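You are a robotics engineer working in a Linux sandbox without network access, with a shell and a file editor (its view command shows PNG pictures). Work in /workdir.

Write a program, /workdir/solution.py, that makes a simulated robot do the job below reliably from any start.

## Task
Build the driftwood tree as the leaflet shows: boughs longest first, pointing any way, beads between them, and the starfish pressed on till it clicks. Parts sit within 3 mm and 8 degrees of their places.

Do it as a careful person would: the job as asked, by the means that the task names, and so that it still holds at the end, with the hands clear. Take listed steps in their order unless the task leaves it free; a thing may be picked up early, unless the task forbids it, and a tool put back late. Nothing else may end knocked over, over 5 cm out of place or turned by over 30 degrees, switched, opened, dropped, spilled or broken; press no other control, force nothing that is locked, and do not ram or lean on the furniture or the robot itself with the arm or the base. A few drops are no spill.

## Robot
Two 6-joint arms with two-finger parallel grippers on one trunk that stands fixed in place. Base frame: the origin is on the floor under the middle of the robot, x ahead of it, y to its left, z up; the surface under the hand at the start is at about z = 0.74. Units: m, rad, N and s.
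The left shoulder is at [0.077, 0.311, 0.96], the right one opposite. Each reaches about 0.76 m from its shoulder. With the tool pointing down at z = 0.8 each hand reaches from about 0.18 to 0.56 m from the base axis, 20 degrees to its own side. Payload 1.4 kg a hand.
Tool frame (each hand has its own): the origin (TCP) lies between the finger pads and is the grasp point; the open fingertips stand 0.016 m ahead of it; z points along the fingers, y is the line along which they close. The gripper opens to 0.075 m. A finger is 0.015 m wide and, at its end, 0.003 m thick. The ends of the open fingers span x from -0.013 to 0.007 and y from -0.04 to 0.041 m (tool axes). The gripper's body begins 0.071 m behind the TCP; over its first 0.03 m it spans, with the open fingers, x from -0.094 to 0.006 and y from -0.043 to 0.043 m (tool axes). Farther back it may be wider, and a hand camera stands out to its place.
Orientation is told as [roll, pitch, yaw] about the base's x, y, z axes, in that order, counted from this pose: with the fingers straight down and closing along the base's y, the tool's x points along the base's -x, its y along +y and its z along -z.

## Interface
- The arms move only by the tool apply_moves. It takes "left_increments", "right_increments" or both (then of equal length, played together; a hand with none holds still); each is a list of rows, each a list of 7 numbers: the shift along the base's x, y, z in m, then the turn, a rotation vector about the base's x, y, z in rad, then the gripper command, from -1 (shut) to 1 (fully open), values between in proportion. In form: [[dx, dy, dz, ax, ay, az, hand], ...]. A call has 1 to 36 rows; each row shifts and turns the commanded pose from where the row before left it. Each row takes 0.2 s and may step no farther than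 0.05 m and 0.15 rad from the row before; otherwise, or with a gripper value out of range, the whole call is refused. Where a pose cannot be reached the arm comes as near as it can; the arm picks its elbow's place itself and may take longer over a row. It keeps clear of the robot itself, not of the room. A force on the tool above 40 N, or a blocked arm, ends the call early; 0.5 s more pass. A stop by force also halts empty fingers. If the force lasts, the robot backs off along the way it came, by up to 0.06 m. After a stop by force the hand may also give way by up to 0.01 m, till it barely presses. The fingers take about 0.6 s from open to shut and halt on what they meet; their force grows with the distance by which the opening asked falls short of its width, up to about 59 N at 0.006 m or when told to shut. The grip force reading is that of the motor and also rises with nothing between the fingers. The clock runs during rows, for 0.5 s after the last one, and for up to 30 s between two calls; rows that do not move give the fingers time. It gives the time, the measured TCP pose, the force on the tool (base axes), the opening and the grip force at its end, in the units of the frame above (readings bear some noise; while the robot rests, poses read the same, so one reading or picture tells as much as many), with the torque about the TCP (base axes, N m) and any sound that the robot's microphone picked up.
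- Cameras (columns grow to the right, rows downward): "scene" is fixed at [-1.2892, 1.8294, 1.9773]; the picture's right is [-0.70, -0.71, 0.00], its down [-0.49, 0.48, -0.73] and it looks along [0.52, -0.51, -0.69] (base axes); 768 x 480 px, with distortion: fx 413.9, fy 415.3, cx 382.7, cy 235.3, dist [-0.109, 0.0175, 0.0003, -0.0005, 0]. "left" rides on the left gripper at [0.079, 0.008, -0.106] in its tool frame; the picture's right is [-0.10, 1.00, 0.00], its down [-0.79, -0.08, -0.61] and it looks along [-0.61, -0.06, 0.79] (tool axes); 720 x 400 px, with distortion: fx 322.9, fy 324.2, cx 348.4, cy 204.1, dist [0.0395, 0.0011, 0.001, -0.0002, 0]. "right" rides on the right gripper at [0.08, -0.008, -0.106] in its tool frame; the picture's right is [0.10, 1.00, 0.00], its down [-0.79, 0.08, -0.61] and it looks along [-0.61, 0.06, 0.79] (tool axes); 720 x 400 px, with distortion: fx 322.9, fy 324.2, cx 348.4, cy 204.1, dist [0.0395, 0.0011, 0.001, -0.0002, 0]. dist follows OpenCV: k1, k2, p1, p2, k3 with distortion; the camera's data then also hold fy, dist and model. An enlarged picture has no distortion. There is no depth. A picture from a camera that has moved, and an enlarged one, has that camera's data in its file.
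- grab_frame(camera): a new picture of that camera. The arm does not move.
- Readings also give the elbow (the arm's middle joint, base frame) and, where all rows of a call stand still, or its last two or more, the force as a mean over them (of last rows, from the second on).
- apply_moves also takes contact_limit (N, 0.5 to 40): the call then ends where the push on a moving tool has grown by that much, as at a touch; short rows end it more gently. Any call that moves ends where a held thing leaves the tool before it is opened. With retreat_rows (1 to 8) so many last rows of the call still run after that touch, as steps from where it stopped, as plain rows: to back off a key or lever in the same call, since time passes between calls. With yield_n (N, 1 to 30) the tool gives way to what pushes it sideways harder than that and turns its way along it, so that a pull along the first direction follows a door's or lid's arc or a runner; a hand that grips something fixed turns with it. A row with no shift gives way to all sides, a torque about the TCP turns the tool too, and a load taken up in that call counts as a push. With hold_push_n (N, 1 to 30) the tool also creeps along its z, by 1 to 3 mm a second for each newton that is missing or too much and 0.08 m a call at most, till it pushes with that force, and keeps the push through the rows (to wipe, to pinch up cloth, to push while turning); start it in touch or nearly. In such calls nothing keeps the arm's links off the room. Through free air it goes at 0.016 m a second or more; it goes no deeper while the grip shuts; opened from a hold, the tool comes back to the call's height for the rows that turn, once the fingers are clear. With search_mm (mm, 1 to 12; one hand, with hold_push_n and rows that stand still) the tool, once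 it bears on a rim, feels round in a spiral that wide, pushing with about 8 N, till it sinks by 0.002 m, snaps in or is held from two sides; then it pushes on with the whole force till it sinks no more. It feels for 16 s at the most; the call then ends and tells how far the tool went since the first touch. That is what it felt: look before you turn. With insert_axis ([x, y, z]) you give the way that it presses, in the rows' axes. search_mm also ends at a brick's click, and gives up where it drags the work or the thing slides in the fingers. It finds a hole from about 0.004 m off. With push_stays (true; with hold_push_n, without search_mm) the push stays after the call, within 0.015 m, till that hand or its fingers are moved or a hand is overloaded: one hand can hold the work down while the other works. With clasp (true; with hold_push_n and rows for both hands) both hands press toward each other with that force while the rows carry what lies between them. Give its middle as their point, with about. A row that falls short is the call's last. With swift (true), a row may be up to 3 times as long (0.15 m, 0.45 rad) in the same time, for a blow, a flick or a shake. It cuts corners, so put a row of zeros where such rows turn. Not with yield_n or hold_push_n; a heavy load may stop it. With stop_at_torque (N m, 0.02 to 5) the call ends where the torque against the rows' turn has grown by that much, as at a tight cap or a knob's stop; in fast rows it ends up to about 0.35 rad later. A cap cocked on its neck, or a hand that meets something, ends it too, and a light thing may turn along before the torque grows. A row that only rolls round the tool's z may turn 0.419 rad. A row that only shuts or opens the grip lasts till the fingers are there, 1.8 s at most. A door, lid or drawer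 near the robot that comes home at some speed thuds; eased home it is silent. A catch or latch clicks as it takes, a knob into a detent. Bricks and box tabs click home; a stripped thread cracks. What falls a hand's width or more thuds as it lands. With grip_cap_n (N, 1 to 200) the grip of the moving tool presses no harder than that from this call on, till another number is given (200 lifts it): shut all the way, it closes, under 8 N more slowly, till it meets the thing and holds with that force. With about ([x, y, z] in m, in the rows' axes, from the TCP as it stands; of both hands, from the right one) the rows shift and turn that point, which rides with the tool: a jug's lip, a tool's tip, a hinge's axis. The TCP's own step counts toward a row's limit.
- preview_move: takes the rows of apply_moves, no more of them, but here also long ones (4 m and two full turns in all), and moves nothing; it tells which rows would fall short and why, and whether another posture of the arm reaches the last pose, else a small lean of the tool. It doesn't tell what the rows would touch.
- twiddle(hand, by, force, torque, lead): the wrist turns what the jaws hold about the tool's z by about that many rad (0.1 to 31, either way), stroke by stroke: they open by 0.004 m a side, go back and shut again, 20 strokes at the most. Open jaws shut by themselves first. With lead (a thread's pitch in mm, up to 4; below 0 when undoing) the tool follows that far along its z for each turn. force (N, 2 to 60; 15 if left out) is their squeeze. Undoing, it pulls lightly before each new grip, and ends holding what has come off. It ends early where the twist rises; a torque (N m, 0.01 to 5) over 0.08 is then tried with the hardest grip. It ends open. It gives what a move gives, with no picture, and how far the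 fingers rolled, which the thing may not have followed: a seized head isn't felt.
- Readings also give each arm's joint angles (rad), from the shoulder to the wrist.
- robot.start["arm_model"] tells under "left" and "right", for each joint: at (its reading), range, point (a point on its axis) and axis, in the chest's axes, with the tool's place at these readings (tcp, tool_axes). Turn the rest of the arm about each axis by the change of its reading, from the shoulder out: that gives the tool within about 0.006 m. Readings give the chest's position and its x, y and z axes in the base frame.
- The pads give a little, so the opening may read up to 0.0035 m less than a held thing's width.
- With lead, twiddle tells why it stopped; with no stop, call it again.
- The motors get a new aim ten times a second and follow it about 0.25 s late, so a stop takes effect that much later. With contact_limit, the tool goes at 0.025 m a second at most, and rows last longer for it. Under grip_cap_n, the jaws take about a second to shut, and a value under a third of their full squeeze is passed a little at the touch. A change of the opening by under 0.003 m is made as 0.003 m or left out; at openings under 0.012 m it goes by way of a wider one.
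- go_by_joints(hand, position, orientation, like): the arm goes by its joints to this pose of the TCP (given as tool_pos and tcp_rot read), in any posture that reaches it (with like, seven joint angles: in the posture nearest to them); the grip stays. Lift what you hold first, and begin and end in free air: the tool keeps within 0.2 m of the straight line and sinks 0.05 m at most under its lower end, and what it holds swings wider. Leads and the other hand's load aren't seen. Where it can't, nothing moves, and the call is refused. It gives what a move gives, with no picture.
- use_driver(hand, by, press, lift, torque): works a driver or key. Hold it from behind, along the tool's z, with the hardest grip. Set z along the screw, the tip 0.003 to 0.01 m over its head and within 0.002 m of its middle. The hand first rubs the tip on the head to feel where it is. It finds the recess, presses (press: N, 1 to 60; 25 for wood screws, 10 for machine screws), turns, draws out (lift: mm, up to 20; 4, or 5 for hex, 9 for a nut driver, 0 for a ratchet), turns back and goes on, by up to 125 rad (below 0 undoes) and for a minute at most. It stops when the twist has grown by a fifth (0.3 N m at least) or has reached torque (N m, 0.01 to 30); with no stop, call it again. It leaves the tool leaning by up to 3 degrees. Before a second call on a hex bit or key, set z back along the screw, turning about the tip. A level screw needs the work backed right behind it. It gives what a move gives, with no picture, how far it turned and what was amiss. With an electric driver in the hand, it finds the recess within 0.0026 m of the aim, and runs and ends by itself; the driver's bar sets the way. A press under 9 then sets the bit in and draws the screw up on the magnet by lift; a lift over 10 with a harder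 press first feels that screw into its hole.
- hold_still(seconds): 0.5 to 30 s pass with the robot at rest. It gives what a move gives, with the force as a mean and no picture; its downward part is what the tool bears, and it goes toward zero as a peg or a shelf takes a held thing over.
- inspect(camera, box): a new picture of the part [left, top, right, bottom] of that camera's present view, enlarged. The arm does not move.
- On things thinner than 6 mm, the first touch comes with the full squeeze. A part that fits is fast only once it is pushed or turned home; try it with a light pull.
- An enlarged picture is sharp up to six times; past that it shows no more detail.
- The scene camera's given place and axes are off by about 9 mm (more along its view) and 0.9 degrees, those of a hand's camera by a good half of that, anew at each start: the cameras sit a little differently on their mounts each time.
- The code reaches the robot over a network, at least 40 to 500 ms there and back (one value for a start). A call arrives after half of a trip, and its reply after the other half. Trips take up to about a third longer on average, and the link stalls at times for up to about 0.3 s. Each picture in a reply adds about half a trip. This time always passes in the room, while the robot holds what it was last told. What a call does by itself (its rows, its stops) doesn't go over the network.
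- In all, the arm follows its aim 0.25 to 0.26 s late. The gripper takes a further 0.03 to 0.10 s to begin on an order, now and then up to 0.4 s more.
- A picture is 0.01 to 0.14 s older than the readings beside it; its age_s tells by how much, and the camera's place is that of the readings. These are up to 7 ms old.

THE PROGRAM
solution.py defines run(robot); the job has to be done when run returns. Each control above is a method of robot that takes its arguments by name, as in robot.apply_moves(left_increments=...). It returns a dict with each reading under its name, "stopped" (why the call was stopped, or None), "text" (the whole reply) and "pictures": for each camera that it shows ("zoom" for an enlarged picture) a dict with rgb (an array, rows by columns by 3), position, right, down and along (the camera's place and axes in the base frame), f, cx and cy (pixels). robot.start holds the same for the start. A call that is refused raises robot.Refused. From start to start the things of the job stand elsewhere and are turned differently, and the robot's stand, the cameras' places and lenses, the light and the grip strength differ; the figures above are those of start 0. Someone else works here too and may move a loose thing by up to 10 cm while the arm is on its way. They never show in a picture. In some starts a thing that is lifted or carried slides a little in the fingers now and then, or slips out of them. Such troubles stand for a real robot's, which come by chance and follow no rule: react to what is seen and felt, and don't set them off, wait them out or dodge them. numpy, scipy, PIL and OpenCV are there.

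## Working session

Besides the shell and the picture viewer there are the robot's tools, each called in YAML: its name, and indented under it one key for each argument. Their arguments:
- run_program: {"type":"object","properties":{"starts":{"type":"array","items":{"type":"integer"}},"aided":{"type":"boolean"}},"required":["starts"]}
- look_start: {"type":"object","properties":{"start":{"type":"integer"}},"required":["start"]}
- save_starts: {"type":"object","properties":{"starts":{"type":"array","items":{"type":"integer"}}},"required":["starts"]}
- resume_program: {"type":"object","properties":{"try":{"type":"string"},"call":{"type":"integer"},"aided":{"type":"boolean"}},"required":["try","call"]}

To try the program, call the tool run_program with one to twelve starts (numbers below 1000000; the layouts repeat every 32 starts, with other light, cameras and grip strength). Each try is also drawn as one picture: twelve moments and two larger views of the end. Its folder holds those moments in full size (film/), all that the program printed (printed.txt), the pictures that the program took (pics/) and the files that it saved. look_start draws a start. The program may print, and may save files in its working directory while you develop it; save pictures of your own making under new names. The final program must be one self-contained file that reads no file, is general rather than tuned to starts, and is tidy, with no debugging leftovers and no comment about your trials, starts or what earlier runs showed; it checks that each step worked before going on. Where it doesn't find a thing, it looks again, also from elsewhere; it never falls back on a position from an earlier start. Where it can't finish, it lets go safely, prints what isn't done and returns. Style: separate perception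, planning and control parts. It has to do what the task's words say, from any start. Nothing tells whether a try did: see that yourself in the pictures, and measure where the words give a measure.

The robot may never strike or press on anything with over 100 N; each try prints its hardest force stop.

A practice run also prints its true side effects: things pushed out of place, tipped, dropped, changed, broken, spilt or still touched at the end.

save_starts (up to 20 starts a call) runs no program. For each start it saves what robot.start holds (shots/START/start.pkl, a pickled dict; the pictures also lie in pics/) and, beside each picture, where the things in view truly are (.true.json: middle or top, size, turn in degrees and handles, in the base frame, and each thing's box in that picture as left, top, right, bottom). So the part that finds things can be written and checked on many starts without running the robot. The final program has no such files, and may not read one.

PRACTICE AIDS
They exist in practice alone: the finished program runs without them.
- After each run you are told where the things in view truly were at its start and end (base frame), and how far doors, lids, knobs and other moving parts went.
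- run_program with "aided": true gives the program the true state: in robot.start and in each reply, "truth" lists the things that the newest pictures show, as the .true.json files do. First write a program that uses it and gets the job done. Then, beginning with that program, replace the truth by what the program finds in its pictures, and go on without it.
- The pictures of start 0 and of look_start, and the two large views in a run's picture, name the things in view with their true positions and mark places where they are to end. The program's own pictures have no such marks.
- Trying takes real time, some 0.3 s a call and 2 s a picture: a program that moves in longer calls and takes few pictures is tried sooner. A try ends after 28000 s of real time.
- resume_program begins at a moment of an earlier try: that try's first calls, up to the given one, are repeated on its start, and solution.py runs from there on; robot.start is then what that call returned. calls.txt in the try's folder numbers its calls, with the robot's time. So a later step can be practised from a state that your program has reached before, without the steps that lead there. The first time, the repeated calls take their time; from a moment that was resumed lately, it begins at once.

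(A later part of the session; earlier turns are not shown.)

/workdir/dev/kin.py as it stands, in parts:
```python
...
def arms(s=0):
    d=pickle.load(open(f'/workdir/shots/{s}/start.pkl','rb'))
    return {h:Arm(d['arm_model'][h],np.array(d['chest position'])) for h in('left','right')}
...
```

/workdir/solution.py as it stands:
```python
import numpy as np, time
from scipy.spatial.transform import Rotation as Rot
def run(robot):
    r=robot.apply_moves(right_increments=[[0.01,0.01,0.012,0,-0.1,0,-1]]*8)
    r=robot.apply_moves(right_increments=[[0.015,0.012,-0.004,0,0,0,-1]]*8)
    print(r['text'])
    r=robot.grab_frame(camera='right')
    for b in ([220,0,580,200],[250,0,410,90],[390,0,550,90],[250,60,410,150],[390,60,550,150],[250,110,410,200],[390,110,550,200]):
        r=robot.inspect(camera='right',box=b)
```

```bash
cd /workdir
cat > dev/h.py <<'EOF'
import numpy as np, pickle
from scipy.spatial.transform import Rotation as Rot
R0=np.diag([-1.,1,-1])
def ori(heading,theta,roll=0):
    return Rot.from_euler('z',heading,degrees=True).as_matrix()@Rot.from_euler('y',-theta,degrees=True).as_matrix()@Rot.from_euler('x',roll,degrees=True).as_matrix()@R0
class H:
    def __init__(s,robot):
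        s.robot=robot; s.r=robot.start; s.log=[('start',{},s.strip(robot.start))]
        s.cmd={h:s.pose(h) for h in('left','right')}; s.g={'left':1,'right':1}
    def strip(s,r):
        r=dict(r); r['pictures']={k:{a:b for a,b in v.items() if a!='rgb'} for k,v in r.get('pictures',{}).items()}; return r
    def call(s,name,**kw):
        r=getattr(s.robot,name)(**kw); s.log.append((name,kw,s.strip(r)))
        if 'left_tool_pos' in r: s.r=r
        return r
    def pose(s,h): return np.array(s.r[h+'_tool_pos']),Rot.from_euler('xyz',s.r[h+'_tcp_rot']).as_matrix()@R0
    def go(s,goals,step=0.03,turn=0.12,still=0,**kw):
        d={}; n=1
        for h,(p,R,*g) in goals.items():
            if g: s.g[h]=g[0]
            d[h]=np.r_[np.array(p)-s.cmd[h][0],Rot.from_matrix(R@s.cmd[h][1].T).as_rotvec()]
            n=max(n,int(np.ceil(np.linalg.norm(d[h][:3])/step)),int(np.ceil(np.linalg.norm(d[h][3:])/turn)))
            s.cmd[h]=(np.array(p,float),R)
        r=s.call('apply_moves',**{h+'_increments':[[*map(float,v/n),s.g[h]]]*n+[[0]*6+[s.g[h]]]*still for h,v in d.items()},**kw)
        for l in r['text'].split('\n'):
            if 'reach' in l or 'stop' in l or 'sound' in l or 'heard' in l: print('   !!',l)
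        return r
    def err(s,h):
        p,R=s.pose(h); return np.r_[(p-s.cmd[h][0])*1e3,np.degrees(Rot.from_matrix(R@s.cmd[h][1].T).as_rotvec())].round(1)
    def save(s): pickle.dump(s.log,open('log.pkl','wb'))
def thing(r,name): return [t for t in r['truth'] if name in t['name']]
EOF
cat > dev/e1.py <<'EOF'
def run(robot):
    h=H(robot); T=robot.start['truth']
    c={'left':np.mean([t['centre'] for t in T if 'bead' in t['name'] or 'bough' in t['name'] if t['centre'][1]>0.12],0),
       'right':np.mean([t['centre'] for t in T if 'bead' in t['name'] or 'bough' in t['name'] if t['centre'][1]<0.12],0)}
    h.go({k:([0.26,h.cmd[k][0][1],1.02],ori(0,10),-1) for k in c})
    h.go({k:([0.26,c[k][1],1.0],ori(0,10),-1) for k in c})
    for hd,th,dist in [(0,0,0.3),(0,10,0.33),(20,10,0.3),(-20,10,0.3),(0,20,0.26),(0,30,0.26),(25,30,0.26),(-25,30,0.26),(0,40,0.26),(0,25,0.36),(0,10,0.24),(0,0,0.3)]:
        g={}
        for k in c:
            R=ori(hd if k=='left' else -hd,th); a=np.radians(th+20); u=np.radians(hd if k=='left' else -hd)
            cam=c[k]-dist*np.array([np.sin(a)*np.cos(u),np.sin(a)*np.sin(u),-np.cos(a)])
            g[k]=(cam-R@[0.079,0,-0.106],R)
        h.go(g,still=2)
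        print(hd,th,dist,[ (h.cmd[k][0].round(3),h.err(k),h.r[k+'_contact_force']) for k in c])
        for k in c: h.call('grab_frame',camera=k)
    h.save()
EOF
cat dev/h.py dev/e1.py > solution.py
```

```text
(no output)
```

run_program:
  starts: [0,2,6]
  aided: true

```text
start 0: the program ran to its end; ended at 31 s after 38 calls; force stops 0; side effects: none; picture: runs/006_start0/film.png
truly, at the start (base frame, m): driftwood bough middle [0.532, -0.185, 0.755], turned 5.0 degrees; teal glass bead middle [0.513, 0.291, 0.754], turned -92.0 degrees; driftwood bough middle [0.524, 0.464, 0.755], turned -4.0 degrees; teal glass bead middle [0.454, -0.132, 0.754], turned -87.0 degrees; driftwood bough middle [0.547, 0.348, 0.755], turned -1.0 degrees; teal glass bead middle [0.432, 0.41, 0.754], turned -92.0 degrees; driftwood bough middle [0.562, -0.068, 0.755], turned 5.0 degrees; green glass bead middle [0.441, -0.075, 0.754], turned -87.0 degrees; driftwood bough middle [0.574, -0.125, 0.755], turned 1.0 degrees; green glass bead middle [0.426, 0.352, 0.754], turned -92.0 degrees; driftwood bough middle [0.577, 0.404, 0.755], turned -1.0 degrees; white glass bead middle [0.487, 0.408, 0.754], turned -92.0 degrees; driftwood bough middle [0.585, -0.009, 0.755], turned 5.0 degrees; white glass bead middle [0.459, 0.289, 0.754], turned -12.0 degrees; driftwood bough middle [0.59, 0.288, 0.755], turned -4.0 degrees; starfish topper middle [0.43, -0.014, 0.756], turned -100.0 degrees
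truly, at the end (base frame, m): driftwood bough middle [0.532, -0.185, 0.755], turned 5.0 degrees; teal glass bead middle [0.513, 0.291, 0.754], turned -92.0 degrees; driftwood bough middle [0.524, 0.464, 0.755], turned -4.0 degrees; teal glass bead middle [0.454, -0.132, 0.754], turned -87.0 degrees; driftwood bough middle [0.547, 0.348, 0.755], turned -1.0 degrees; teal glass bead middle [0.432, 0.41, 0.754], turned -92.0 degrees; driftwood bough middle [0.562, -0.068, 0.755], turned 5.0 degrees; green glass bead middle [0.441, -0.075, 0.754], turned -87.0 degrees; driftwood bough middle [0.574, -0.125, 0.755], turned 1.0 degrees; green glass bead middle [0.426, 0.352, 0.754], turned -92.0 degrees; driftwood bough middle [0.577, 0.404, 0.755], turned -1.0 degrees; white glass bead middle [0.487, 0.408, 0.754], turned -92.0 degrees; driftwood bough middle [0.585, -0.009, 0.755], turned 5.0 degrees; white glass bead middle [0.459, 0.289, 0.754], turned -12.0 degrees; driftwood bough middle [0.59, 0.288, 0.755], turned -4.0 degrees; starfish topper middle [0.43, -0.014, 0.756], turned -100.0 degrees
0.6]), (array([ 0.501, -0.099,  0.931]), array([-50.4,  -1.2,  16.1,   0.1,  -2.5,  -0.2]), [-2.0, -1.3, -0.3])]
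0 10 0.33 [(array([0.437, 0.362, 0.95 ]), array([-24.1,  -0.1,   8.2,   0.1,  -0.8,  -0.1]), [0.1, 0.3, -0.3]), (array([ 0.456, -0.099,  0.95 ]), array([-48.2,  -1.8,  12.9,   0.2,  -2.3,   0.1]), [0.3, 0.2, -0.3])]
20 10 0.3 [(array([0.456, 0.343, 0.924]), array([-25.8,   0.8,   9.4,   0.3,  -0.9,   0.1]), [-0.2, 0.6, 0.6]), (array([ 0.474, -0.081,  0.924]), array([-49.8,  -1.6,  15.3,  -0.5,  -2.6,  -0. ]), [-0.4, -0.5, 0.4])]
-20 10 0.3 [(array([0.456, 0.38 , 0.924]), array([-25. ,  -0.9,   8.5,  -0.2,  -1.1,   0.2]), [0.0, -0.2, -0.5]), (array([ 0.474, -0.117,  0.924]), array([-49.5,  -1. ,  11.4,   0.8,  -2.1,   0.1]), [-0.3, 0.3, -1.5])]
0 20 0.26 [(array([0.449, 0.362, 0.881]), array([-24.1,  -0.1,   6.4,  -0.4,  -0.8,  -0.1]), [0.9, 0.4, 0.6]), (array([ 0.468, -0.099,  0.881]), array([-49.1,  -1. ,  11.1,   0.3,  -1.8,   0.3]), [0.6, 0.5, -0.1])]
0 30 0.26 [(array([0.428, 0.362, 0.869]), array([-25.3,  -0.9,   7. ,  -0. ,  -0.9,  -0.1]), [0.2, 0.1, 0.3]), (array([ 0.447, -0.099,  0.869]), array([-49.4,  -0.2,  12.1,   0.1,  -2.2,   0.1]), [-0.4, 0.6, 0.6])]
25 30 0.26 [(array([0.436, 0.329, 0.869]), array([-25.7,   0.5,   8.1,   0.3,  -1. ,   0. ]), [0.0, -0.1, 0.8]), (array([ 0.454, -0.066,  0.869]), array([-50.1,  -2.2,  14. ,  -1. ,  -2.1,   0.1]), [-0.2, -0.5, 0.3])]
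-25 30 0.26 [(array([0.436, 0.394, 0.869]), array([-25.4,  -0.8,   8.4,  -0.2,  -1.1,   0.3]), [-0.2, -0.6, 0.0]), (array([ 0.454, -0.132,  0.869]), array([-49. ,  -0.1,  12.4,   0.9,  -1.8,   0.2]), [0.0, -0.1, 0.4])]
0 40 0.26 [(array([0.41 , 0.362, 0.854]), array([-25.2,  -0.3,   7.3,  -0.2,  -0.9,   0. ]), [0.9, 0.4, 0.3]), (array([ 0.428, -0.099,  0.854]), array([-48.6,  -1.1,  14.7,   0.2,  -2.7,   0.2]), [-0.5, -0.6, -0.1])]
0 25 0.36 [(array([0.368, 0.362, 0.946]), array([-25.9,  -0.7,   7.8,  -0.3,  -0.9,  -0.1]), [0.3, 0.5, -0.5]), (array([ 0.387, -0.099,  0.947]), array([-50.7,  -2.1,  11.1,  -0.4,  -2.2,   0.1]), [0.0, 0.9, -0.8])]
0 10 0.24 [(array([0.482, 0.362, 0.872]), array([-24.6,  -0.4,   9.9,  -0. ,  -1.4,  -0.2]), [-1.5, -0.5, -0.3]), (array([ 0.501, -0.099,  0.872]), array([-50.1,  -0.9,  14.8,  -0.1,  -2.5,  -0. ]), [-1.0, -0.3, -0.4])]
0 0 0.3 [(array([0.483, 0.362, 0.93 ]), array([-25.9,  -0.3,  10.4,  -0.1,  -1.2,  -0. ]), [-0.7, -0.1, -0.3]), (array([ 0.501, -0.099,  0.931]), array([-48.4,  -0.5,  17.8,   0.2,  -3.1,  -0.1]), [1.6, 0.1, 1.4])]

start 2: the program ran to its end; ended at 34 s after 38 calls; force stops 0; side effects: none; picture: runs/006_start2/film.png
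truly, at the start (base frame, m): driftwood bough middle [0.505, -0.323, 0.755], turned -9.0 degrees; teal glass bead middle [0.523, 0.151, 0.754], turned -84.0 degrees; driftwood bough middle [0.51, 0.324, 0.755], turned 4.0 degrees; teal glass bead middle [0.442, -0.252, 0.754], turned -101.0 degrees; driftwood bough middle [0.549, 0.212, 0.755], turned 7.0 degrees; teal glass bead middle [0.426, 0.258, 0.754], turned -84.0 degrees; driftwood bough middle [0.562, -0.217, 0.755], turned -9.0 degrees; green glass bead middle [0.444, -0.193, 0.754], turned -101.0 degrees; driftwood bough middle [0.56, -0.275, 0.755], turned -13.0 degrees; green glass bead middle [0.428, 0.2, 0.754], turned -84.0 degrees; driftwood bough middle [0.571, 0.272, 0.755], turned 7.0 degrees; white glass bead middle [0.481, 0.263, 0.754], turned -84.0 degrees; driftwood bough middle [0.599, -0.165, 0.755], turned -9.0 degrees; white glass bead middle [0.458, 0.144, 0.754], turned -84.0 degrees; driftwood bough middle [0.599, 0.158, 0.755], turned 4.0 degrees; starfish topper middle [0.433, -0.137, 0.756], turned -172.0 degrees
truly, at the end (base frame, m): driftwood bough middle [0.505, -0.323, 0.755], turned -9.0 degrees; teal glass bead middle [0.523, 0.151, 0.754], turned -84.0 degrees; driftwood bough middle [0.51, 0.324, 0.755], turned 4.0 degrees; teal glass bead middle [0.442, -0.252, 0.754], turned -101.0 degrees; driftwood bough middle [0.549, 0.212, 0.755], turned 7.0 degrees; teal glass bead middle [0.426, 0.258, 0.754], turned -84.0 degrees; driftwood bough middle [0.562, -0.217, 0.755], turned -9.0 degrees; green glass bead middle [0.444, -0.193, 0.754], turned -101.0 degrees; driftwood bough middle [0.56, -0.275, 0.755], turned -13.0 degrees; green glass bead middle [0.428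, 0.2, 0.754], turned -84.0 degrees; driftwood bough middle [0.571, 0.272, 0.755], turned 7.0 degrees; white glass bead middle [0.481, 0.263, 0.754], turned -84.0 degrees; driftwood bough middle [0.599, -0.165, 0.755], turned -9.0 degrees; white glass bead middle [0.458, 0.144, 0.754], turned -84.0 degrees; driftwood bough middle [0.599, 0.158, 0.755], turned 4.0 degrees; starfish topper middle [0.433, -0.137, 0.756], turned -172.0 degrees
0 0 0.3 [(array([0.481, 0.22 , 0.93 ]), array([ 0. , -1.1,  3.4, -0.1, -0.5, -0. ]), [-0.8, -0.4, 1.0]), (array([ 0.495, -0.237,  0.931]), array([-1.8, -0.5, -0.7, -0.2, -0.7, -0.1]), [-1.2, -0.2, 0.2])]
0 10 0.33 [(array([0.436, 0.22 , 0.95 ]), array([ 0.7, -0. , -3.2,  0. ,  0.4, -0.1]), [-0.2, 0.1, 0.3]), (array([ 0.45 , -0.237,  0.95 ]), array([ 2.2, -0.9,  0.8,  0.4, -0.4, -0. ]), [0.7, -0.2, -0.1])]
20 10 0.3 [(array([0.454, 0.202, 0.924]), array([-1.4,  0.9,  0. , -0.4,  0.2, -0.1]), [-0.4, 0.6, 0.3]), (array([ 0.468, -0.219,  0.924]), array([-0.5, -0.6,  0.4,  0.5,  0.2,  0.1]), [-0.6, -0.5, 0.3])]
-20 10 0.3 [(array([0.454, 0.239, 0.924]), array([-0.5, -0.9, -2.1,  0.2,  0.1,  0. ]), [0.5, -0.6, 0.0]), (array([ 0.468, -0.256,  0.924]), array([-0.5,  0.3, -1.8, -0. ,  0.4, -0.2]), [-1.4, 0.2, -0.9])]
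0 20 0.26 [(array([0.448, 0.22 , 0.881]), array([ 1.2, -0. , -1.9, -0.2,  0.3, -0.2]), [0.0, -0.3, -0.5]), (array([ 0.462, -0.237,  0.881]), array([-0.7, -0.5, -1.3,  0.2,  0.4,  0.1]), [0.5, 0.1, 1.2])]
0 30 0.26 [(array([0.427, 0.22 , 0.869]), array([ 0.8, -0.7,  0.2, -0.2,  0.4, -0.1]), [1.3, 0.7, -0.2]), (array([ 0.441, -0.237,  0.869]), array([ 0.6, -1.2, -0.4,  0.1,  0.3,  0.2]), [0.7, -0.2, -0.3])]
25 30 0.26 [(array([0.435, 0.187, 0.869]), array([ 0.3,  0.5,  0.5, -0.4, -0.1, -0.1]), [-0.8, 1.0, 0.1]), (array([ 0.448, -0.205,  0.869]), array([-0.3, -0.2,  1.1,  0.1, -0.1,  0.2]), [-0.9, -0.8, -0.1])]
-25 30 0.26 [(array([0.435, 0.253, 0.869]), array([-1.7, -0.9, -1. ,  0. ,  0.1,  0.1]), [0.4, 0.3, 0.4]), (array([ 0.448, -0.27 ,  0.869]), array([ 0. ,  0.7,  0.5,  0. , -0.1, -0.1]), [-0.7, -0.3, 1.1])]
0 40 0.26 [(array([0.408, 0.22 , 0.854]), array([-0.1,  0.4, -0.5,  0.1,  0.1, -0. ]), [0.3, 0.2, 0.0]), (array([ 0.422, -0.237,  0.854]), array([ 1.5, -0.1, -0.4,  0.3,  0.2,  0.3]), [1.2, -0.2, -1.0])]
0 25 0.36 [(array([0.367, 0.22 , 0.946]), array([-1.2,  1.8, -4.1,  0.3,  0.5, -0.1]), [0.2, -0.3, -0.7]), (array([ 0.381, -0.237,  0.947]), array([-1.3, -1.8, -1.8, -0.2,  0.1, -0. ]), [-0.4, -0.2, -0.3])]
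0 10 0.24 [(array([0.481, 0.22 , 0.872]), array([-1.1, -0.1,  0.3,  0.1, -0. ,  0.1]), [-0.8, 0.3, 0.1]), (array([ 0.495, -0.237,  0.872]), array([-1.6,  1.8,  0.5,  0.1, -0.1, -0.2]), [-1.2, 0.4, -0.1])]
0 0 0.3 [(array([0.481, 0.22 , 0.93 ]), array([ 0.3, -1. ,  3.7,  0. , -0.6,  0.2]), [-1.4, -0.2, -0.2]), (array([ 0.495, -0.237,  0.931]), array([-2.6,  0.7, -2.1,  0. , -0.5,  0.2]), [1.1, 0.8, 1.0])]

start 6: the program ran to its end; ended at 28 s after 38 calls; force stops 0; side effects: none; picture: runs/006_start6/film.png
truly, at the start (base frame, m): driftwood bough middle [0.517, -0.191, 0.755], turned 4.0 degrees; teal glass bead middle [0.497, 0.297, 0.754], turned -93.0 degrees; driftwood bough middle [0.51, 0.47, 0.755], turned -5.0 degrees; teal glass bead middle [0.44, -0.136, 0.754], turned -88.0 degrees; driftwood bough middle [0.532, 0.353, 0.755], turned -2.0 degrees; teal glass bead middle [0.418, 0.417, 0.754], turned -93.0 degrees; driftwood bough middle [0.549, -0.074, 0.755], turned 4.0 degrees; green glass bead middle [0.428, -0.079, 0.754], turned -88.0 degrees; driftwood bough middle [0.56, -0.131, 0.755], turned 0.0 degrees; green glass bead middle [0.411, 0.359, 0.754], turned -93.0 degrees; driftwood bough middle [0.563, 0.41, 0.755], turned -2.0 degrees; white glass bead middle [0.473, 0.414, 0.754], turned -93.0 degrees; driftwood bough middle [0.572, -0.015, 0.755], turned 4.0 degrees; white glass bead middle [0.421, 0.285, 0.754], turned 5.0 degrees; driftwood bough middle [0.574, 0.293, 0.755], turned -5.0 degrees; starfish topper middle [0.383, -0.03, 0.751], turned 22.0 degrees
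truly, at the end (base frame, m): driftwood bough middle [0.517, -0.191, 0.755], turned 4.0 degrees; teal glass bead middle [0.497, 0.297, 0.754], turned -93.0 degrees; driftwood bough middle [0.51, 0.47, 0.755], turned -5.0 degrees; teal glass bead middle [0.44, -0.136, 0.754], turned -88.0 degrees; driftwood bough middle [0.532, 0.353, 0.755], turned -2.0 degrees; teal glass bead middle [0.418, 0.417, 0.754], turned -93.0 degrees; driftwood bough middle [0.549, -0.074, 0.755], turned 4.0 degrees; green glass bead middle [0.428, -0.079, 0.754], turned -88.0 degrees; driftwood bough middle [0.56, -0.131, 0.755], turned 0.0 degrees; green glass bead middle [0.411, 0.359, 0.754], turned -93.0 degrees; driftwood bough middle [0.563, 0.41, 0.755], turned -2.0 degrees; white glass bead middle [0.473, 0.414, 0.754], turned -93.0 degrees; driftwood bough middle [0.572, -0.015, 0.755], turned 4.0 degrees; white glass bead middle [0.421, 0.285, 0.754], turned 5.0 degrees; driftwood bough middle [0.574, 0.293, 0.755], turned -5.0 degrees; starfish topper middle [0.383, -0.03, 0.751], turned 22.0 degrees
), (array([ 0.487, -0.104,  0.931]), array([-19. ,   6.7,   6.1,   1.8,  -5.5,   0.1]), [-3.7, -1.7, -2.5])]
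0 10 0.33 [(array([0.42 , 0.366, 0.95 ]), array([-25.3,   0.1,   6.6,   0.3,  -1.2,   0.2]), [-2.0, -0.8, -1.8]), (array([ 0.442, -0.104,  0.95 ]), array([-28.1,   2. ,  15.4,   0.9,  -2.6,   0. ]), [0.5, 1.1, 1.2])]
20 10 0.3 [(array([0.438, 0.348, 0.924]), array([-25.1,   0.6,  10.8,   0.5,  -1.4,  -0.2]), [0.2, 1.0, -0.6]), (array([ 0.46 , -0.086,  0.924]), array([-34.1,  -1.6,   9.8,  -0.3,  -1.7,   0.2]), [-0.8, -0.7, -0.7])]
-20 10 0.3 [(array([0.438, 0.385, 0.924]), array([-26.4,  -0.4,   8.9,  -0.2,  -1.2,   0.2]), [-1.2, -0.4, 0.4]), (array([ 0.46 , -0.123,  0.924]), array([-34.3,   0.4,   7.4,   0.4,  -1.5,   0.1]), [1.9, 1.7, 1.1])]
0 20 0.26 [(array([0.432, 0.366, 0.881]), array([-25.1,   0.7,   8.1,   0. ,  -1.1,   0. ]), [0.2, -0.1, -0.9]), (array([ 0.454, -0.104,  0.881]), array([-34. ,  -1.8,   7.1,   0. ,  -1. ,   0.1]), [0.1, 0.8, -0.5])]
0 30 0.26 [(array([0.411, 0.366, 0.869]), array([-24.1,  -0.1,   8.8,   0.4,  -1.1,   0.3]), [0.6, 0.7, -0.3]), (array([ 0.433, -0.104,  0.869]), array([-33.9,  -1.5,   7.1,  -0.1,  -1.4,   0.2]), [1.3, -0.6, -0.3])]
25 30 0.26 [(array([0.418, 0.334, 0.869]), array([-27.5,   0.1,   8. ,   0.6,  -1. ,   0. ]), [0.2, 0.8, -0.1]), (array([ 0.441, -0.071,  0.869]), array([-33.7,  -1.1,  10.1,  -0.5,  -1.7,  -0.2]), [1.0, 0.2, 0.8])]
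-25 30 0.26 [(array([0.418, 0.399, 0.869]), array([-26.7,  -0.6,   9. ,  -0.5,  -1.5,   0.2]), [0.2, -0.1, -1.1]), (array([ 0.441, -0.137,  0.869]), array([-34.2,  -0.4,   7.7,   0.5,  -1.3,  -0.2]), [0.3, -0.1, -0.6])]
0 40 0.26 [(array([0.392, 0.366, 0.854]), array([-26.5,   0.7,   8.9,  -0.1,  -1.4,  -0.1]), [0.6, 0.1, 0.4]), (array([ 0.414, -0.104,  0.854]), array([-33.5,  -0.7,  10.5,   0.3,  -1.7,   0.1]), [0.4, -0.3, 0.6])]
0 25 0.36 [(array([0.351, 0.366, 0.946]), array([-26.7,  -0. ,   8.9,  -0.3,  -1.5,   0.3]), [0.0, -0.3, 0.2]), (array([ 0.373, -0.104,  0.947]), array([-33.5,  -1.3,   7.3,  -0.3,  -1.5,   0.3]), [-0.2, -0.2, -0.2])]
0 10 0.24 [(array([0.465, 0.366, 0.872]), array([-28.1,  -0.3,   9.3,  -0.2,  -1. ,  -0.2]), [-1.1, -0.9, 0.6]), (array([ 0.487, -0.104,  0.872]), array([-34.2,   0.3,  11.5,   0.1,  -2.1,   0.1]), [-1.4, -0.8, -0.2])]
0 0 0.3 [(array([0.465, 0.366, 0.93 ]), array([-26.6,   0.1,  10.4,  -0. ,  -1.5,  -0.3]), [-0.3, -0.4, 0.3]), (array([ 0.487, -0.104,  0.931]), array([-17. ,   7.1,   5.2,   2. ,  -5.7,  -0.1]), [-3.1, -1.3, -1.7])]
```

```bash
cd /workdir; ls runs/006_start2 runs/006_start2/pics | head -20
cat > dev/mont.py <<'EOF'
import sys,cv2,numpy as np
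def mont(ims,cols,out,scale=1.0):
    ims=[cv2.imread(i) if isinstance(i,str) else i for i in ims]
    h=max(i.shape[0] for i in ims); w=max(i.shape[1] for i in ims); rows=-(-len(ims)//cols)
    o=np.zeros((rows*h,cols*w,3),np.uint8)
    for k,i in enumerate(ims): o[k//cols*h:k//cols*h+i.shape[0],k%cols*w:k%cols*w+i.shape[1]]=i if i.ndim==3 else i[...,None]
    if scale!=1: o=cv2.resize(o,None,fx=scale,fy=scale,interpolation=cv2.INTER_AREA)
    cv2.imwrite(out,o)
if __name__=='__main__': mont(sys.argv[3:],int(sys.argv[1]),'/workdir/pics/a.png',float(sys.argv[2]))
EOF
L=($(ls runs/006_start2/pics/*left.png)); R=($(ls runs/006_start6/pics/*right.png)); python3 dev/mont.py 2 1 ${L[1]} ${R[1]} ${L[6]} ${R[9]}
```

```text
runs/006_start2:
calls.txt
film
film.png
log.pkl
pics
printed.txt
solution.py

runs/006_start2/pics:
000_left.json
000_left.png
000_right.json
000_right.png
000_scene.json
000_scene.png
005_left.json
005_left.png
006_right.json
006_right.png
```

View /workdir/pics/a.png

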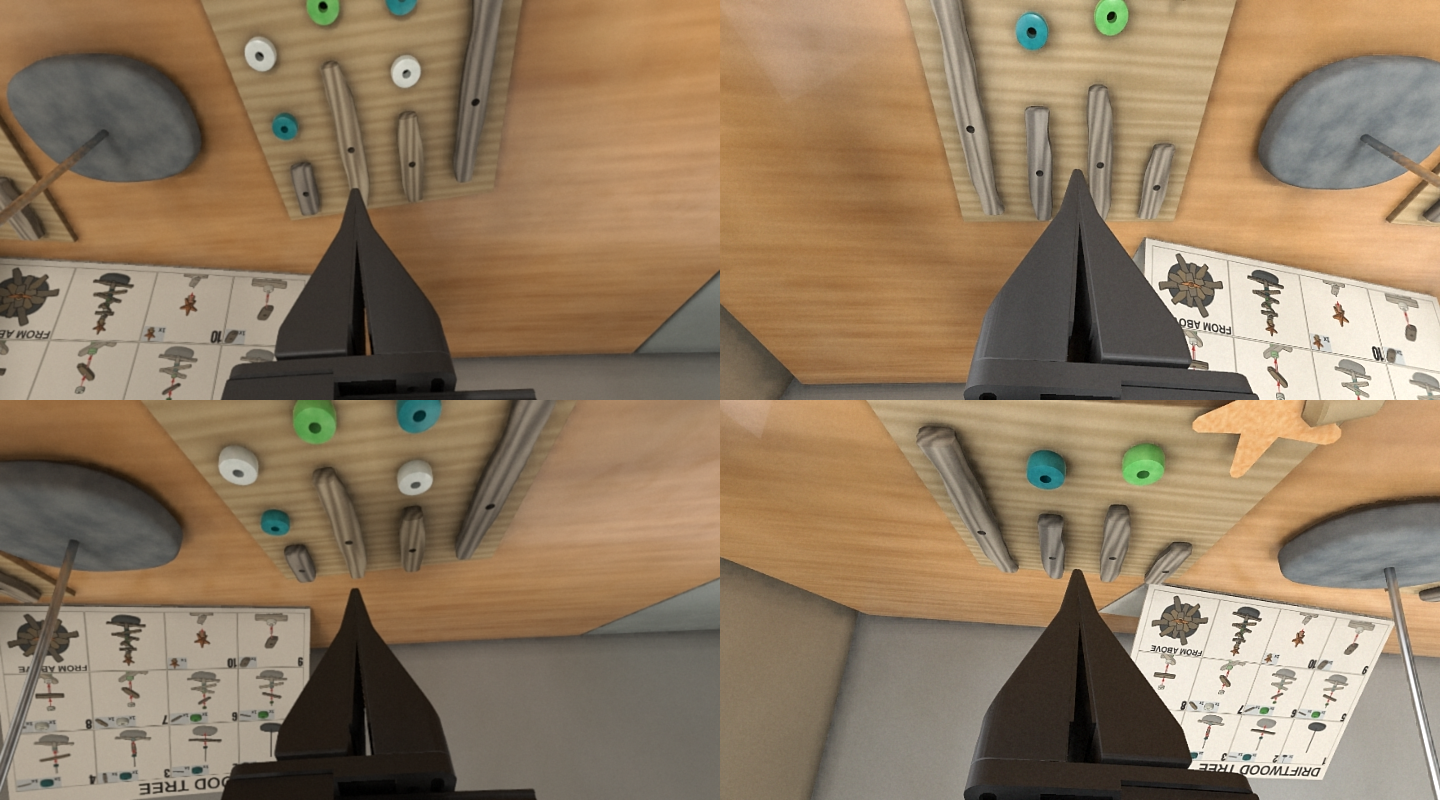

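```bash
cd /workdir/dev; cat > cal1.py <<'EOF'
import pickle,glob,sys,numpy as np,cv2
from scipy.spatial.transform import Rotation as Rot
from scipy.optimize import least_squares
from kin import *
def load(run):
    log=pickle.load(open(run+'/log.pkl','rb'))
    files=sorted(f for f in glob.glob(run+'/pics/*.png') if '/000_' not in f); out=[]; last=None; k=0
    for name,kw,r in log:
        if 'left_tool_pos' in r: last=r
        if name in('grab_frame','inspect'):
            p=dict(list(r['pictures'].values())[0]); p['rgb']=cv2.imread(files[k])[...,::-1].copy(); p['file']=files[k]; k+=1
            p['hand']=kw['camera']; p['read']=last; p['truth']=r.get('truth'); out.append(p)
    return log,out
def holes(rgb):
    g=np.log(rgb.astype(np.float32).mean(2)+8)
    bh=cv2.morphologyEx(cv2.GaussianBlur(g,(0,0),0.8),cv2.MORPH_BLACKHAT,cv2.getStructuringElement(cv2.MORPH_ELLIPSE,(19,19)))
    n,l,st,c=cv2.connectedComponentsWithStats((bh>0.45).astype(np.uint8)); o=[]
    for i in range(1,n):
        x,y,w,h,a=st[i]
        if 10<a<200 and a>0.55*w*h and max(w,h)<2.2*min(w,h): o.append(c[i])
    return np.array(o)
def proj(p,R,t,X):
    K=np.array([[p['f'],0,p['cx']],[0,p.get('fy',p['f']),p['cy']],[0,0,1]])
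    return cv2.projectPoints((X-t)@R,np.zeros(3),np.zeros(3),K,p.get('dist',np.zeros(5)))[0][:,0]
def matches(p,T):
    X=np.array([t['centre'][:2]+[t['foot_top_z'][1]] for t in T if 'bead' in t['name'] or 'bough' in t['name']])
    Rc=np.c_[p['right'],p['down'],p['along']]; t=p['position']; U=holes(p['rgb'])
    vis=np.where(((X-t)@Rc)[:,2]>0.05)[0]; u=proj(p,Rc,t,X[vis]); best=(0,)
    for i in range(len(u)):
        for j in range(len(U)):
            d=U[j]-u[i]
            if np.linalg.norm(d)<50:
                D=np.linalg.norm((u+d)[:,None]-U[None],axis=2); sc=np.clip(1-D.min(1)/18,0,1).sum()
                if sc>best[0]: best=(sc,D)
    if best[0]==0: return None
    D=best[1]; ok=D.min(1)<15; x=np.zeros(6)
    for th in (6,3,2.5):
        if ok.sum()<5: return None
        f=lambda x:np.r_[(proj(p,Rot.from_rotvec(x[:3]).as_matrix()@Rc,t+x[3:],X[vis][ok])-U[D.argmin(1)][ok]).ravel(),x[3:]*20]
        x=least_squares(f,x,loss='soft_l1').x
        D=np.linalg.norm(proj(p,Rot.from_rotvec(x[:3]).as_matrix()@Rc,t+x[3:],X[vis])[:,None]-U[None],axis=2); ok=D.min(1)<th
    return vis[ok],X[vis][ok],U[D.argmin(1)][ok],x,D.min(1)[ok]
if __name__=='__main__':
  data={}
  for s in(0,2,6):
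    log,P=load(f'/workdir/runs/006_start{s}'); T=log[0][2]['truth']
    for h in('left','right'):
        for p in P:
            if p['hand']!=h: continue
            m=matches(p,T)
            if m is None: continue
            Rt=Rot.from_euler('xyz',p['read'][h+'_tcp_rot']).as_matrix()@R0
            if s==2: print(s,h,len(m[0]),'toolframe rot',np.degrees(Rt.T@m[3][:3]).round(1),'pos',(Rt.T@m[3][3:]*1e3).round(1),m[4].mean().round(2))
            q=dict(p); del q['rgb']; data.setdefault((s,h),[]).append((q,m))
  pickle.dump(data,open('cal1.pkl','wb')); print({k:len(v) for k,v in data.items()})
EOF
python3 cal1.py
```

```text
2 left 8 toolframe rot [ 0.1 -2.  -0.9] pos [15.8 -5.   0.5] 0.36
2 left 10 toolframe rot [-0.3 -2.5 -1.3] pos [17.4 -6.4 -0.2] 0.41
2 left 9 toolframe rot [ 1.  -1.8 -1.4] pos [15.1 -2.9 -2.5] 0.4
2 left 8 toolframe rot [-0.8 -2.3 -0.9] pos [16.5 -6.6 -0.5] 0.36
2 left 9 toolframe rot [ 0.1 -2.4 -1.3] pos [16.7 -4.8 -2.2] 0.68
2 left 7 toolframe rot [ 0.2 -2.7 -1.4] pos [16.5 -5.4 -3. ] 0.32
2 left 8 toolframe rot [ 1.1 -1.8 -2. ] pos [15.  -5.1 -4.9] 0.27
2 left 8 toolframe rot [-1.5 -2.4 -0.7] pos [15.8 -8.6 -2.4] 0.33
2 left 6 toolframe rot [ 0.  -2.4 -1.6] pos [14.4 -5.9 -5.3] 0.16
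2 left 8 toolframe rot [-0.  -2.8 -1.2] pos [17.9 -6.1 -1. ] 0.32
2 left 7 toolframe rot [-0.2 -2.3 -1.1] pos [16.6 -7.4 -0.2] 0.36
2 left 8 toolframe rot [ 0.2 -2.2 -0.9] pos [16.6 -4.2  0.8] 0.41
2 right 6 toolframe rot [-0.3 -0.4 -0.5] pos [-0.3 -4.8 -4.1] 0.23
2 right 7 toolframe rot [-0.4 -0.8 -0.4] pos [ 2.4 -5.9 -3.8] 0.32
2 right 5 toolframe rot [-0.6 -1.8 -0.5] pos [ 7.2 -6.8 -0.3] 0.13
2 right 10 toolframe rot [-0.1 -0.9 -0.5] pos [ 3.  -4.6 -3.4] 0.37
2 right 5 toolframe rot [-0.1 -1.  -0.3] pos [ 3.6 -4.7 -3.8] 0.44
2 right 5 toolframe rot [-0.3 -0.8 -0.3] pos [ 3.2 -5.6 -4.4] 0.38
2 right 6 toolframe rot [-0.2 -1.1 -0.4] pos [ 5.4 -4.7 -3.8] 0.59
2 right 6 toolframe rot [ 0.4 -1.  -0.7] pos [ 2.8 -3.3 -4.2] 0.36
2 right 5 toolframe rot [ 0.  -0.9 -0.4] pos [ 2.9 -4.6 -4.3] 0.31
2 right 7 toolframe rot [-0.3 -0.9 -0.4] pos [ 3.1 -5.3 -4.1] 0.3
2 right 6 toolframe rot [-0.4 -0.4 -0.6] pos [ 0.1 -4.7 -4.1] 0.18
{(0, 'left'): 12, (0, 'right'): 10, (2, 'left'): 12, (2, 'right'): 11, (6, 'left'): 12, (6, 'right'): 10}
```

```bash
cd /workdir/dev; cat > cal2.py <<'EOF'
from cal1 import *
data=pickle.load(open('cal1.pkl','rb'))
np.set_printoptions(linewidth=200,suppress=True)
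for (s,h),L in data.items():
    A=arms(s)[h]
    items=[]
    for p,m in L:
        rd=p['read']; Rt=Rot.from_euler('xyz',rd[h+'_tcp_rot']).as_matrix()@R0; pt=np.array(rd[h+'_tool_pos'])
        q=np.array(rd[h+'_joint angles'])[[0,1,3,4,5,6]]; Rc=np.c_[p['right'],p['down'],p['along']]
        pf,Rf=A.fk(q); items.append((p,m,q,pt,Rt,Rc,pf,Rf))
    print(s,h,'fk-vs-read mm',np.abs([i[3]-i[6] for i in items]).max(0).round(4)*1e3,'cam in tool',np.mean([i[4].T@(i[0]['position']-i[3]) for i in items],0).round(4))
    def res(x,use):
        o=[]; dX=x[12:].reshape(-1,3)
        for p,m,q,pt,Rt,Rc,pf,Rf in items:
            p2,R2=A.fk(q+x[:6]*use); D=R2@Rf.T
            R=D@Rc@Rot.from_rotvec(x[6:9]).as_matrix(); t=p2+(pt-pf)+D@(p['position']-pt)+D@Rt@x[9:12]
            o.append((proj(p,R,t,m[1]+dX[m[0]])-m[2]).ravel())
        return np.r_[np.concatenate(o),x[:6]/0.05*.4,x[6:9]/0.01*.4,x[9:12]/0.005*.4,(dX/[0.0007,0.0007,0.0003]).ravel()*.4]
    for use in(0,1):
        r=least_squares(res,np.zeros(12+45),args=(use,),loss='soft_l1'); n=len(r.fun)-57
        print('   use',use,'rms px %.2f'%np.sqrt(np.mean(r.fun[:n]**2)),'dq',np.degrees(r.x[:6]).round(1),'camrot',np.degrees(r.x[6:9]).round(1),'campos',(r.x[9:12]*1e3).round(1))
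EOF
python3 cal2.py
```

```text
0 left fk-vs-read mm [0.6 0.6 0.5] cam in tool [ 0.0798  0.0081 -0.1058]
   use 0 rms px 2.49 dq [0. 0. 0. 0. 0. 0.] camrot [ 0.5  1.1 -1.8] campos [-11.4   1.1  11.7]
   use 1 rms px 0.76 dq [ 0.4 -0.3  1.2  1.   0.6  2.9] camrot [-0.2 -0.1 -0.5] campos [-10.9   6.8   4.9]
0 right fk-vs-read mm [0.4 0.5 0.5] cam in tool [ 0.0808 -0.0079 -0.1061]
   use 0 rms px 1.25 dq [0. 0. 0. 0. 0. 0.] camrot [-1.  -0.9 -0.3] campos [  6.4   2.4 -15.3]
   use 1 rms px 0.95 dq [ 0.8 -0.1 -0.3 -0.6  0.8  0.5] camrot [-0.7 -0.4 -0.3] campos [ 4.5 -2.4 -4.9]
2 left fk-vs-read mm [0.4 0.4 0.6] cam in tool [ 0.0796  0.008  -0.1059]
   use 0 rms px 1.65 dq [0. 0. 0. 0. 0. 0.] camrot [-1.   1.1 -0.9] campos [14.6 -6.3 -6.2]
   use 1 rms px 0.69 dq [ 0.6 -0.4 -0.  -1.3  0.9  0.9] camrot [-0.6  0.  -0.2] campos [14.3 -0.6 -0.6]
2 right fk-vs-read mm [0.7 0.7 0.8] cam in tool [ 0.0805 -0.0074 -0.106 ]
   use 0 rms px 0.64 dq [0. 0. 0. 0. 0. 0.] camrot [-0.9  0.6 -0.2] campos [ 2.8 -7.2 -2.6]
   use 1 rms px 0.56 dq [-0.  -0.5  0.4 -0.5 -0.2 -0.7] camrot [-0.7  0.   0.1] campos [ 3.  -4.7 -1.3]
6 left fk-vs-read mm [0.5 0.3 0.5] cam in tool [ 0.0796  0.0081 -0.1057]
   use 0 rms px 5.05 dq [0. 0. 0. 0. 0. 0.] camrot [-3.2  1.8 -1.2] campos [ 9.3 -4.7  1.5]
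   use 1 rms px 0.81 dq [-0.4  0.3 -1.1 -4.4 -0.5  0.6] camrot [-0.5  0.1  0.3] campos [ 6.7 -2.   2.8]
6 right fk-vs-read mm [0.5 0.5 0.6] cam in tool [ 0.0812 -0.0072 -0.1057]
   use 0 rms px 2.75 dq [0. 0. 0. 0. 0. 0.] camrot [ 3.8 -1.9  1. ] campos [-22.7   5.7  22.5]
   use 1 rms px 1.30 dq [-1.8 -0.   1.1  1.9 -1.4  1.2] camrot [ 1.1 -1.2 -0.1] campos [-9.3  6.   3.5]
```

```bash
cd /workdir
cat >> dev/h.py <<'EOF'
def look(h,k,target,az,el,dist):
    p=h.robot.start['pictures'][k]; pt,Rt=np.array(h.robot.start[k+'_tool_pos']),Rot.from_euler('xyz',h.robot.start[k+'_tcp_rot']).as_matrix()@R0
    c=Rt.T@(p['position']-pt); a,e=np.radians([az,el]); d=np.array([np.cos(a)*np.cos(e),np.sin(a)*np.cos(e),-np.sin(e)])
    R=ori(az,90-el-22); return np.array(target)-dist*d-R@c,R
def zoom(h,k,X,half,g=None):
    p=(g or h.call('grab_frame',camera=k))['pictures'][k]; v=np.array(X)-p['position']; z=v@p['along']
    u=p['cx']+p['f']*(v@p['right'])/z; w=p['cy']+p['f']*(v@p['down'])/z; r=half/z*p['f']
    return h.call('inspect',camera=k,box=[int(max(0,u-1.8*r)),int(max(0,w-r)),int(min(720,u+1.8*r)),int(min(400,w+r))])
EOF
cat > dev/e2.py <<'EOF'
def run(robot):
    h=H(robot); T=robot.start['truth']
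    h.go({'left':([0.26,0.35,1.02],ori(0,15),-1),'right':([0.26,-0.2,1.02],ori(0,15),-1)})
    star=thing(robot.start,'star')[0]['centre']; tip=np.array([0.508,0.145,0.985])
    h.go({'right':look(h,'right',star,0,75,0.22),'left':look(h,'left',[0.487,0.408,0.755],0,20,0.2)}); zoom(h,'right',star,0.05); zoom(h,'left',[0.487,0.408,0.755],0.035)
    h.go({'right':look(h,'right',star,-30,25,0.2),'left':look(h,'left',[0.577,0.404,0.755],0,60,0.22)}); zoom(h,'right',star,0.05); zoom(h,'left',[0.577,0.404,0.755],0.05)
    h.go({'right':look(h,'right',star,60,25,0.2),'left':([0.3,0.3,1.0],ori(0,30))}); zoom(h,'right',star,0.05)
    h.go({'right':([0.35,-0.1,1.0],ori(30,50))})
    h.go({'left':(tip+[-0.03,0,0.012],ori(0,40),-0.35)})
    h.go({'right':look(h,'right',tip+[-0.07,0,0.05],90,0,0.3)}); zoom(h,'right',tip,0.04); zoom(h,'left',tip,0.03)
    h.go({'right':look(h,'right',tip,75,25,0.19)}); zoom(h,'right',tip,0.03)
    h.save()
EOF
cat dev/h.py dev/e2.py > solution.py
```

```text
(no output)
```

run_program:
  starts: [0]
  aided: true

```text
start 0: the program ran to its end; ended at 23 s after 24 calls; force stops 0; side effects: none; picture: runs/007_start0/film.png
truly, at the start (base frame, m): driftwood bough middle [0.532, -0.185, 0.755], turned 5.0 degrees; teal glass bead middle [0.513, 0.291, 0.754], turned -92.0 degrees; driftwood bough middle [0.524, 0.464, 0.755], turned -4.0 degrees; teal glass bead middle [0.454, -0.132, 0.754], turned -87.0 degrees; driftwood bough middle [0.547, 0.348, 0.755], turned -1.0 degrees; teal glass bead middle [0.432, 0.41, 0.754], turned -92.0 degrees; driftwood bough middle [0.562, -0.068, 0.755], turned 5.0 degrees; green glass bead middle [0.441, -0.075, 0.754], turned -87.0 degrees; driftwood bough middle [0.574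, -0.125, 0.755], turned 1.0 degrees; green glass bead middle [0.426, 0.352, 0.754], turned -92.0 degrees; driftwood bough middle [0.577, 0.404, 0.755], turned -1.0 degrees; white glass bead middle [0.487, 0.408, 0.754], turned -92.0 degrees; driftwood bough middle [0.585, -0.009, 0.755], turned 5.0 degrees; white glass bead middle [0.459, 0.289, 0.754], turned -12.0 degrees; driftwood bough middle [0.59, 0.288, 0.755], turned -4.0 degrees; starfish topper middle [0.43, -0.014, 0.756], turned -100.0 degrees
truly, at the end (base frame, m): driftwood bough middle [0.532, -0.185, 0.755], turned 5.0 degrees; driftwood bough middle [0.524, 0.464, 0.755], turned -4.0 degrees; driftwood bough middle [0.547, 0.348, 0.755], turned -1.0 degrees; teal glass bead middle [0.46, 0.422, 0.754], turned -91.0 degrees; driftwood bough middle [0.562, -0.068, 0.755], turned 5.0 degrees; driftwood bough middle [0.574, -0.125, 0.755], turned 1.0 degrees; driftwood bough middle [0.577, 0.404, 0.755], turned -1.0 degrees; white glass bead middle [0.487, 0.408, 0.754], turned -92.0 degrees; driftwood bough middle [0.585, -0.009, 0.755], turned 5.0 degrees; driftwood bough middle [0.59, 0.288, 0.755], turned -4.0 degrees; starfish topper middle [0.43, -0.014, 0.756], turned -100.0 degrees; stone tree stand middle [0.508, 0.145, 0.862], turned -90.0 degrees; left driftwood board middle [0.521, 0.377, 0.744], turned -92.0 degrees; right driftwood board middle [0.528, -0.099, 0.744], turned -87.0 degrees; driftwood tree leaflet middle [0.805, 0.085, 0.873], turned -83.0 degrees
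   !! right hand out of reach, approached as far as the arm can: row 11 (row 11: joint 4 at its end (1 is at the shoulder); short by 0.026 m and 0.035 rad)
   !! right hand out of reach, approached as far as the arm can: row 5 (row 5: the arm would meet the other arm; short by 0.015 m and 0.052 rad)
```

```bash
cd /workdir; python3 - <<'EOF'
import glob,cv2,sys
sys.path.insert(0,'dev'); from mont import mont
z=sorted(glob.glob('runs/007_start0/pics/*zoom.png')); r=sorted(glob.glob('runs/007_start0/pics/*right.png'))
mont([cv2.imread(f)[::-1,::-1] for f in [z[0],z[2],z[4],z[1],z[3],r[4],z[5],z[6]]],2,'pics/a.png')
EOF
```

```text
(no output)
```

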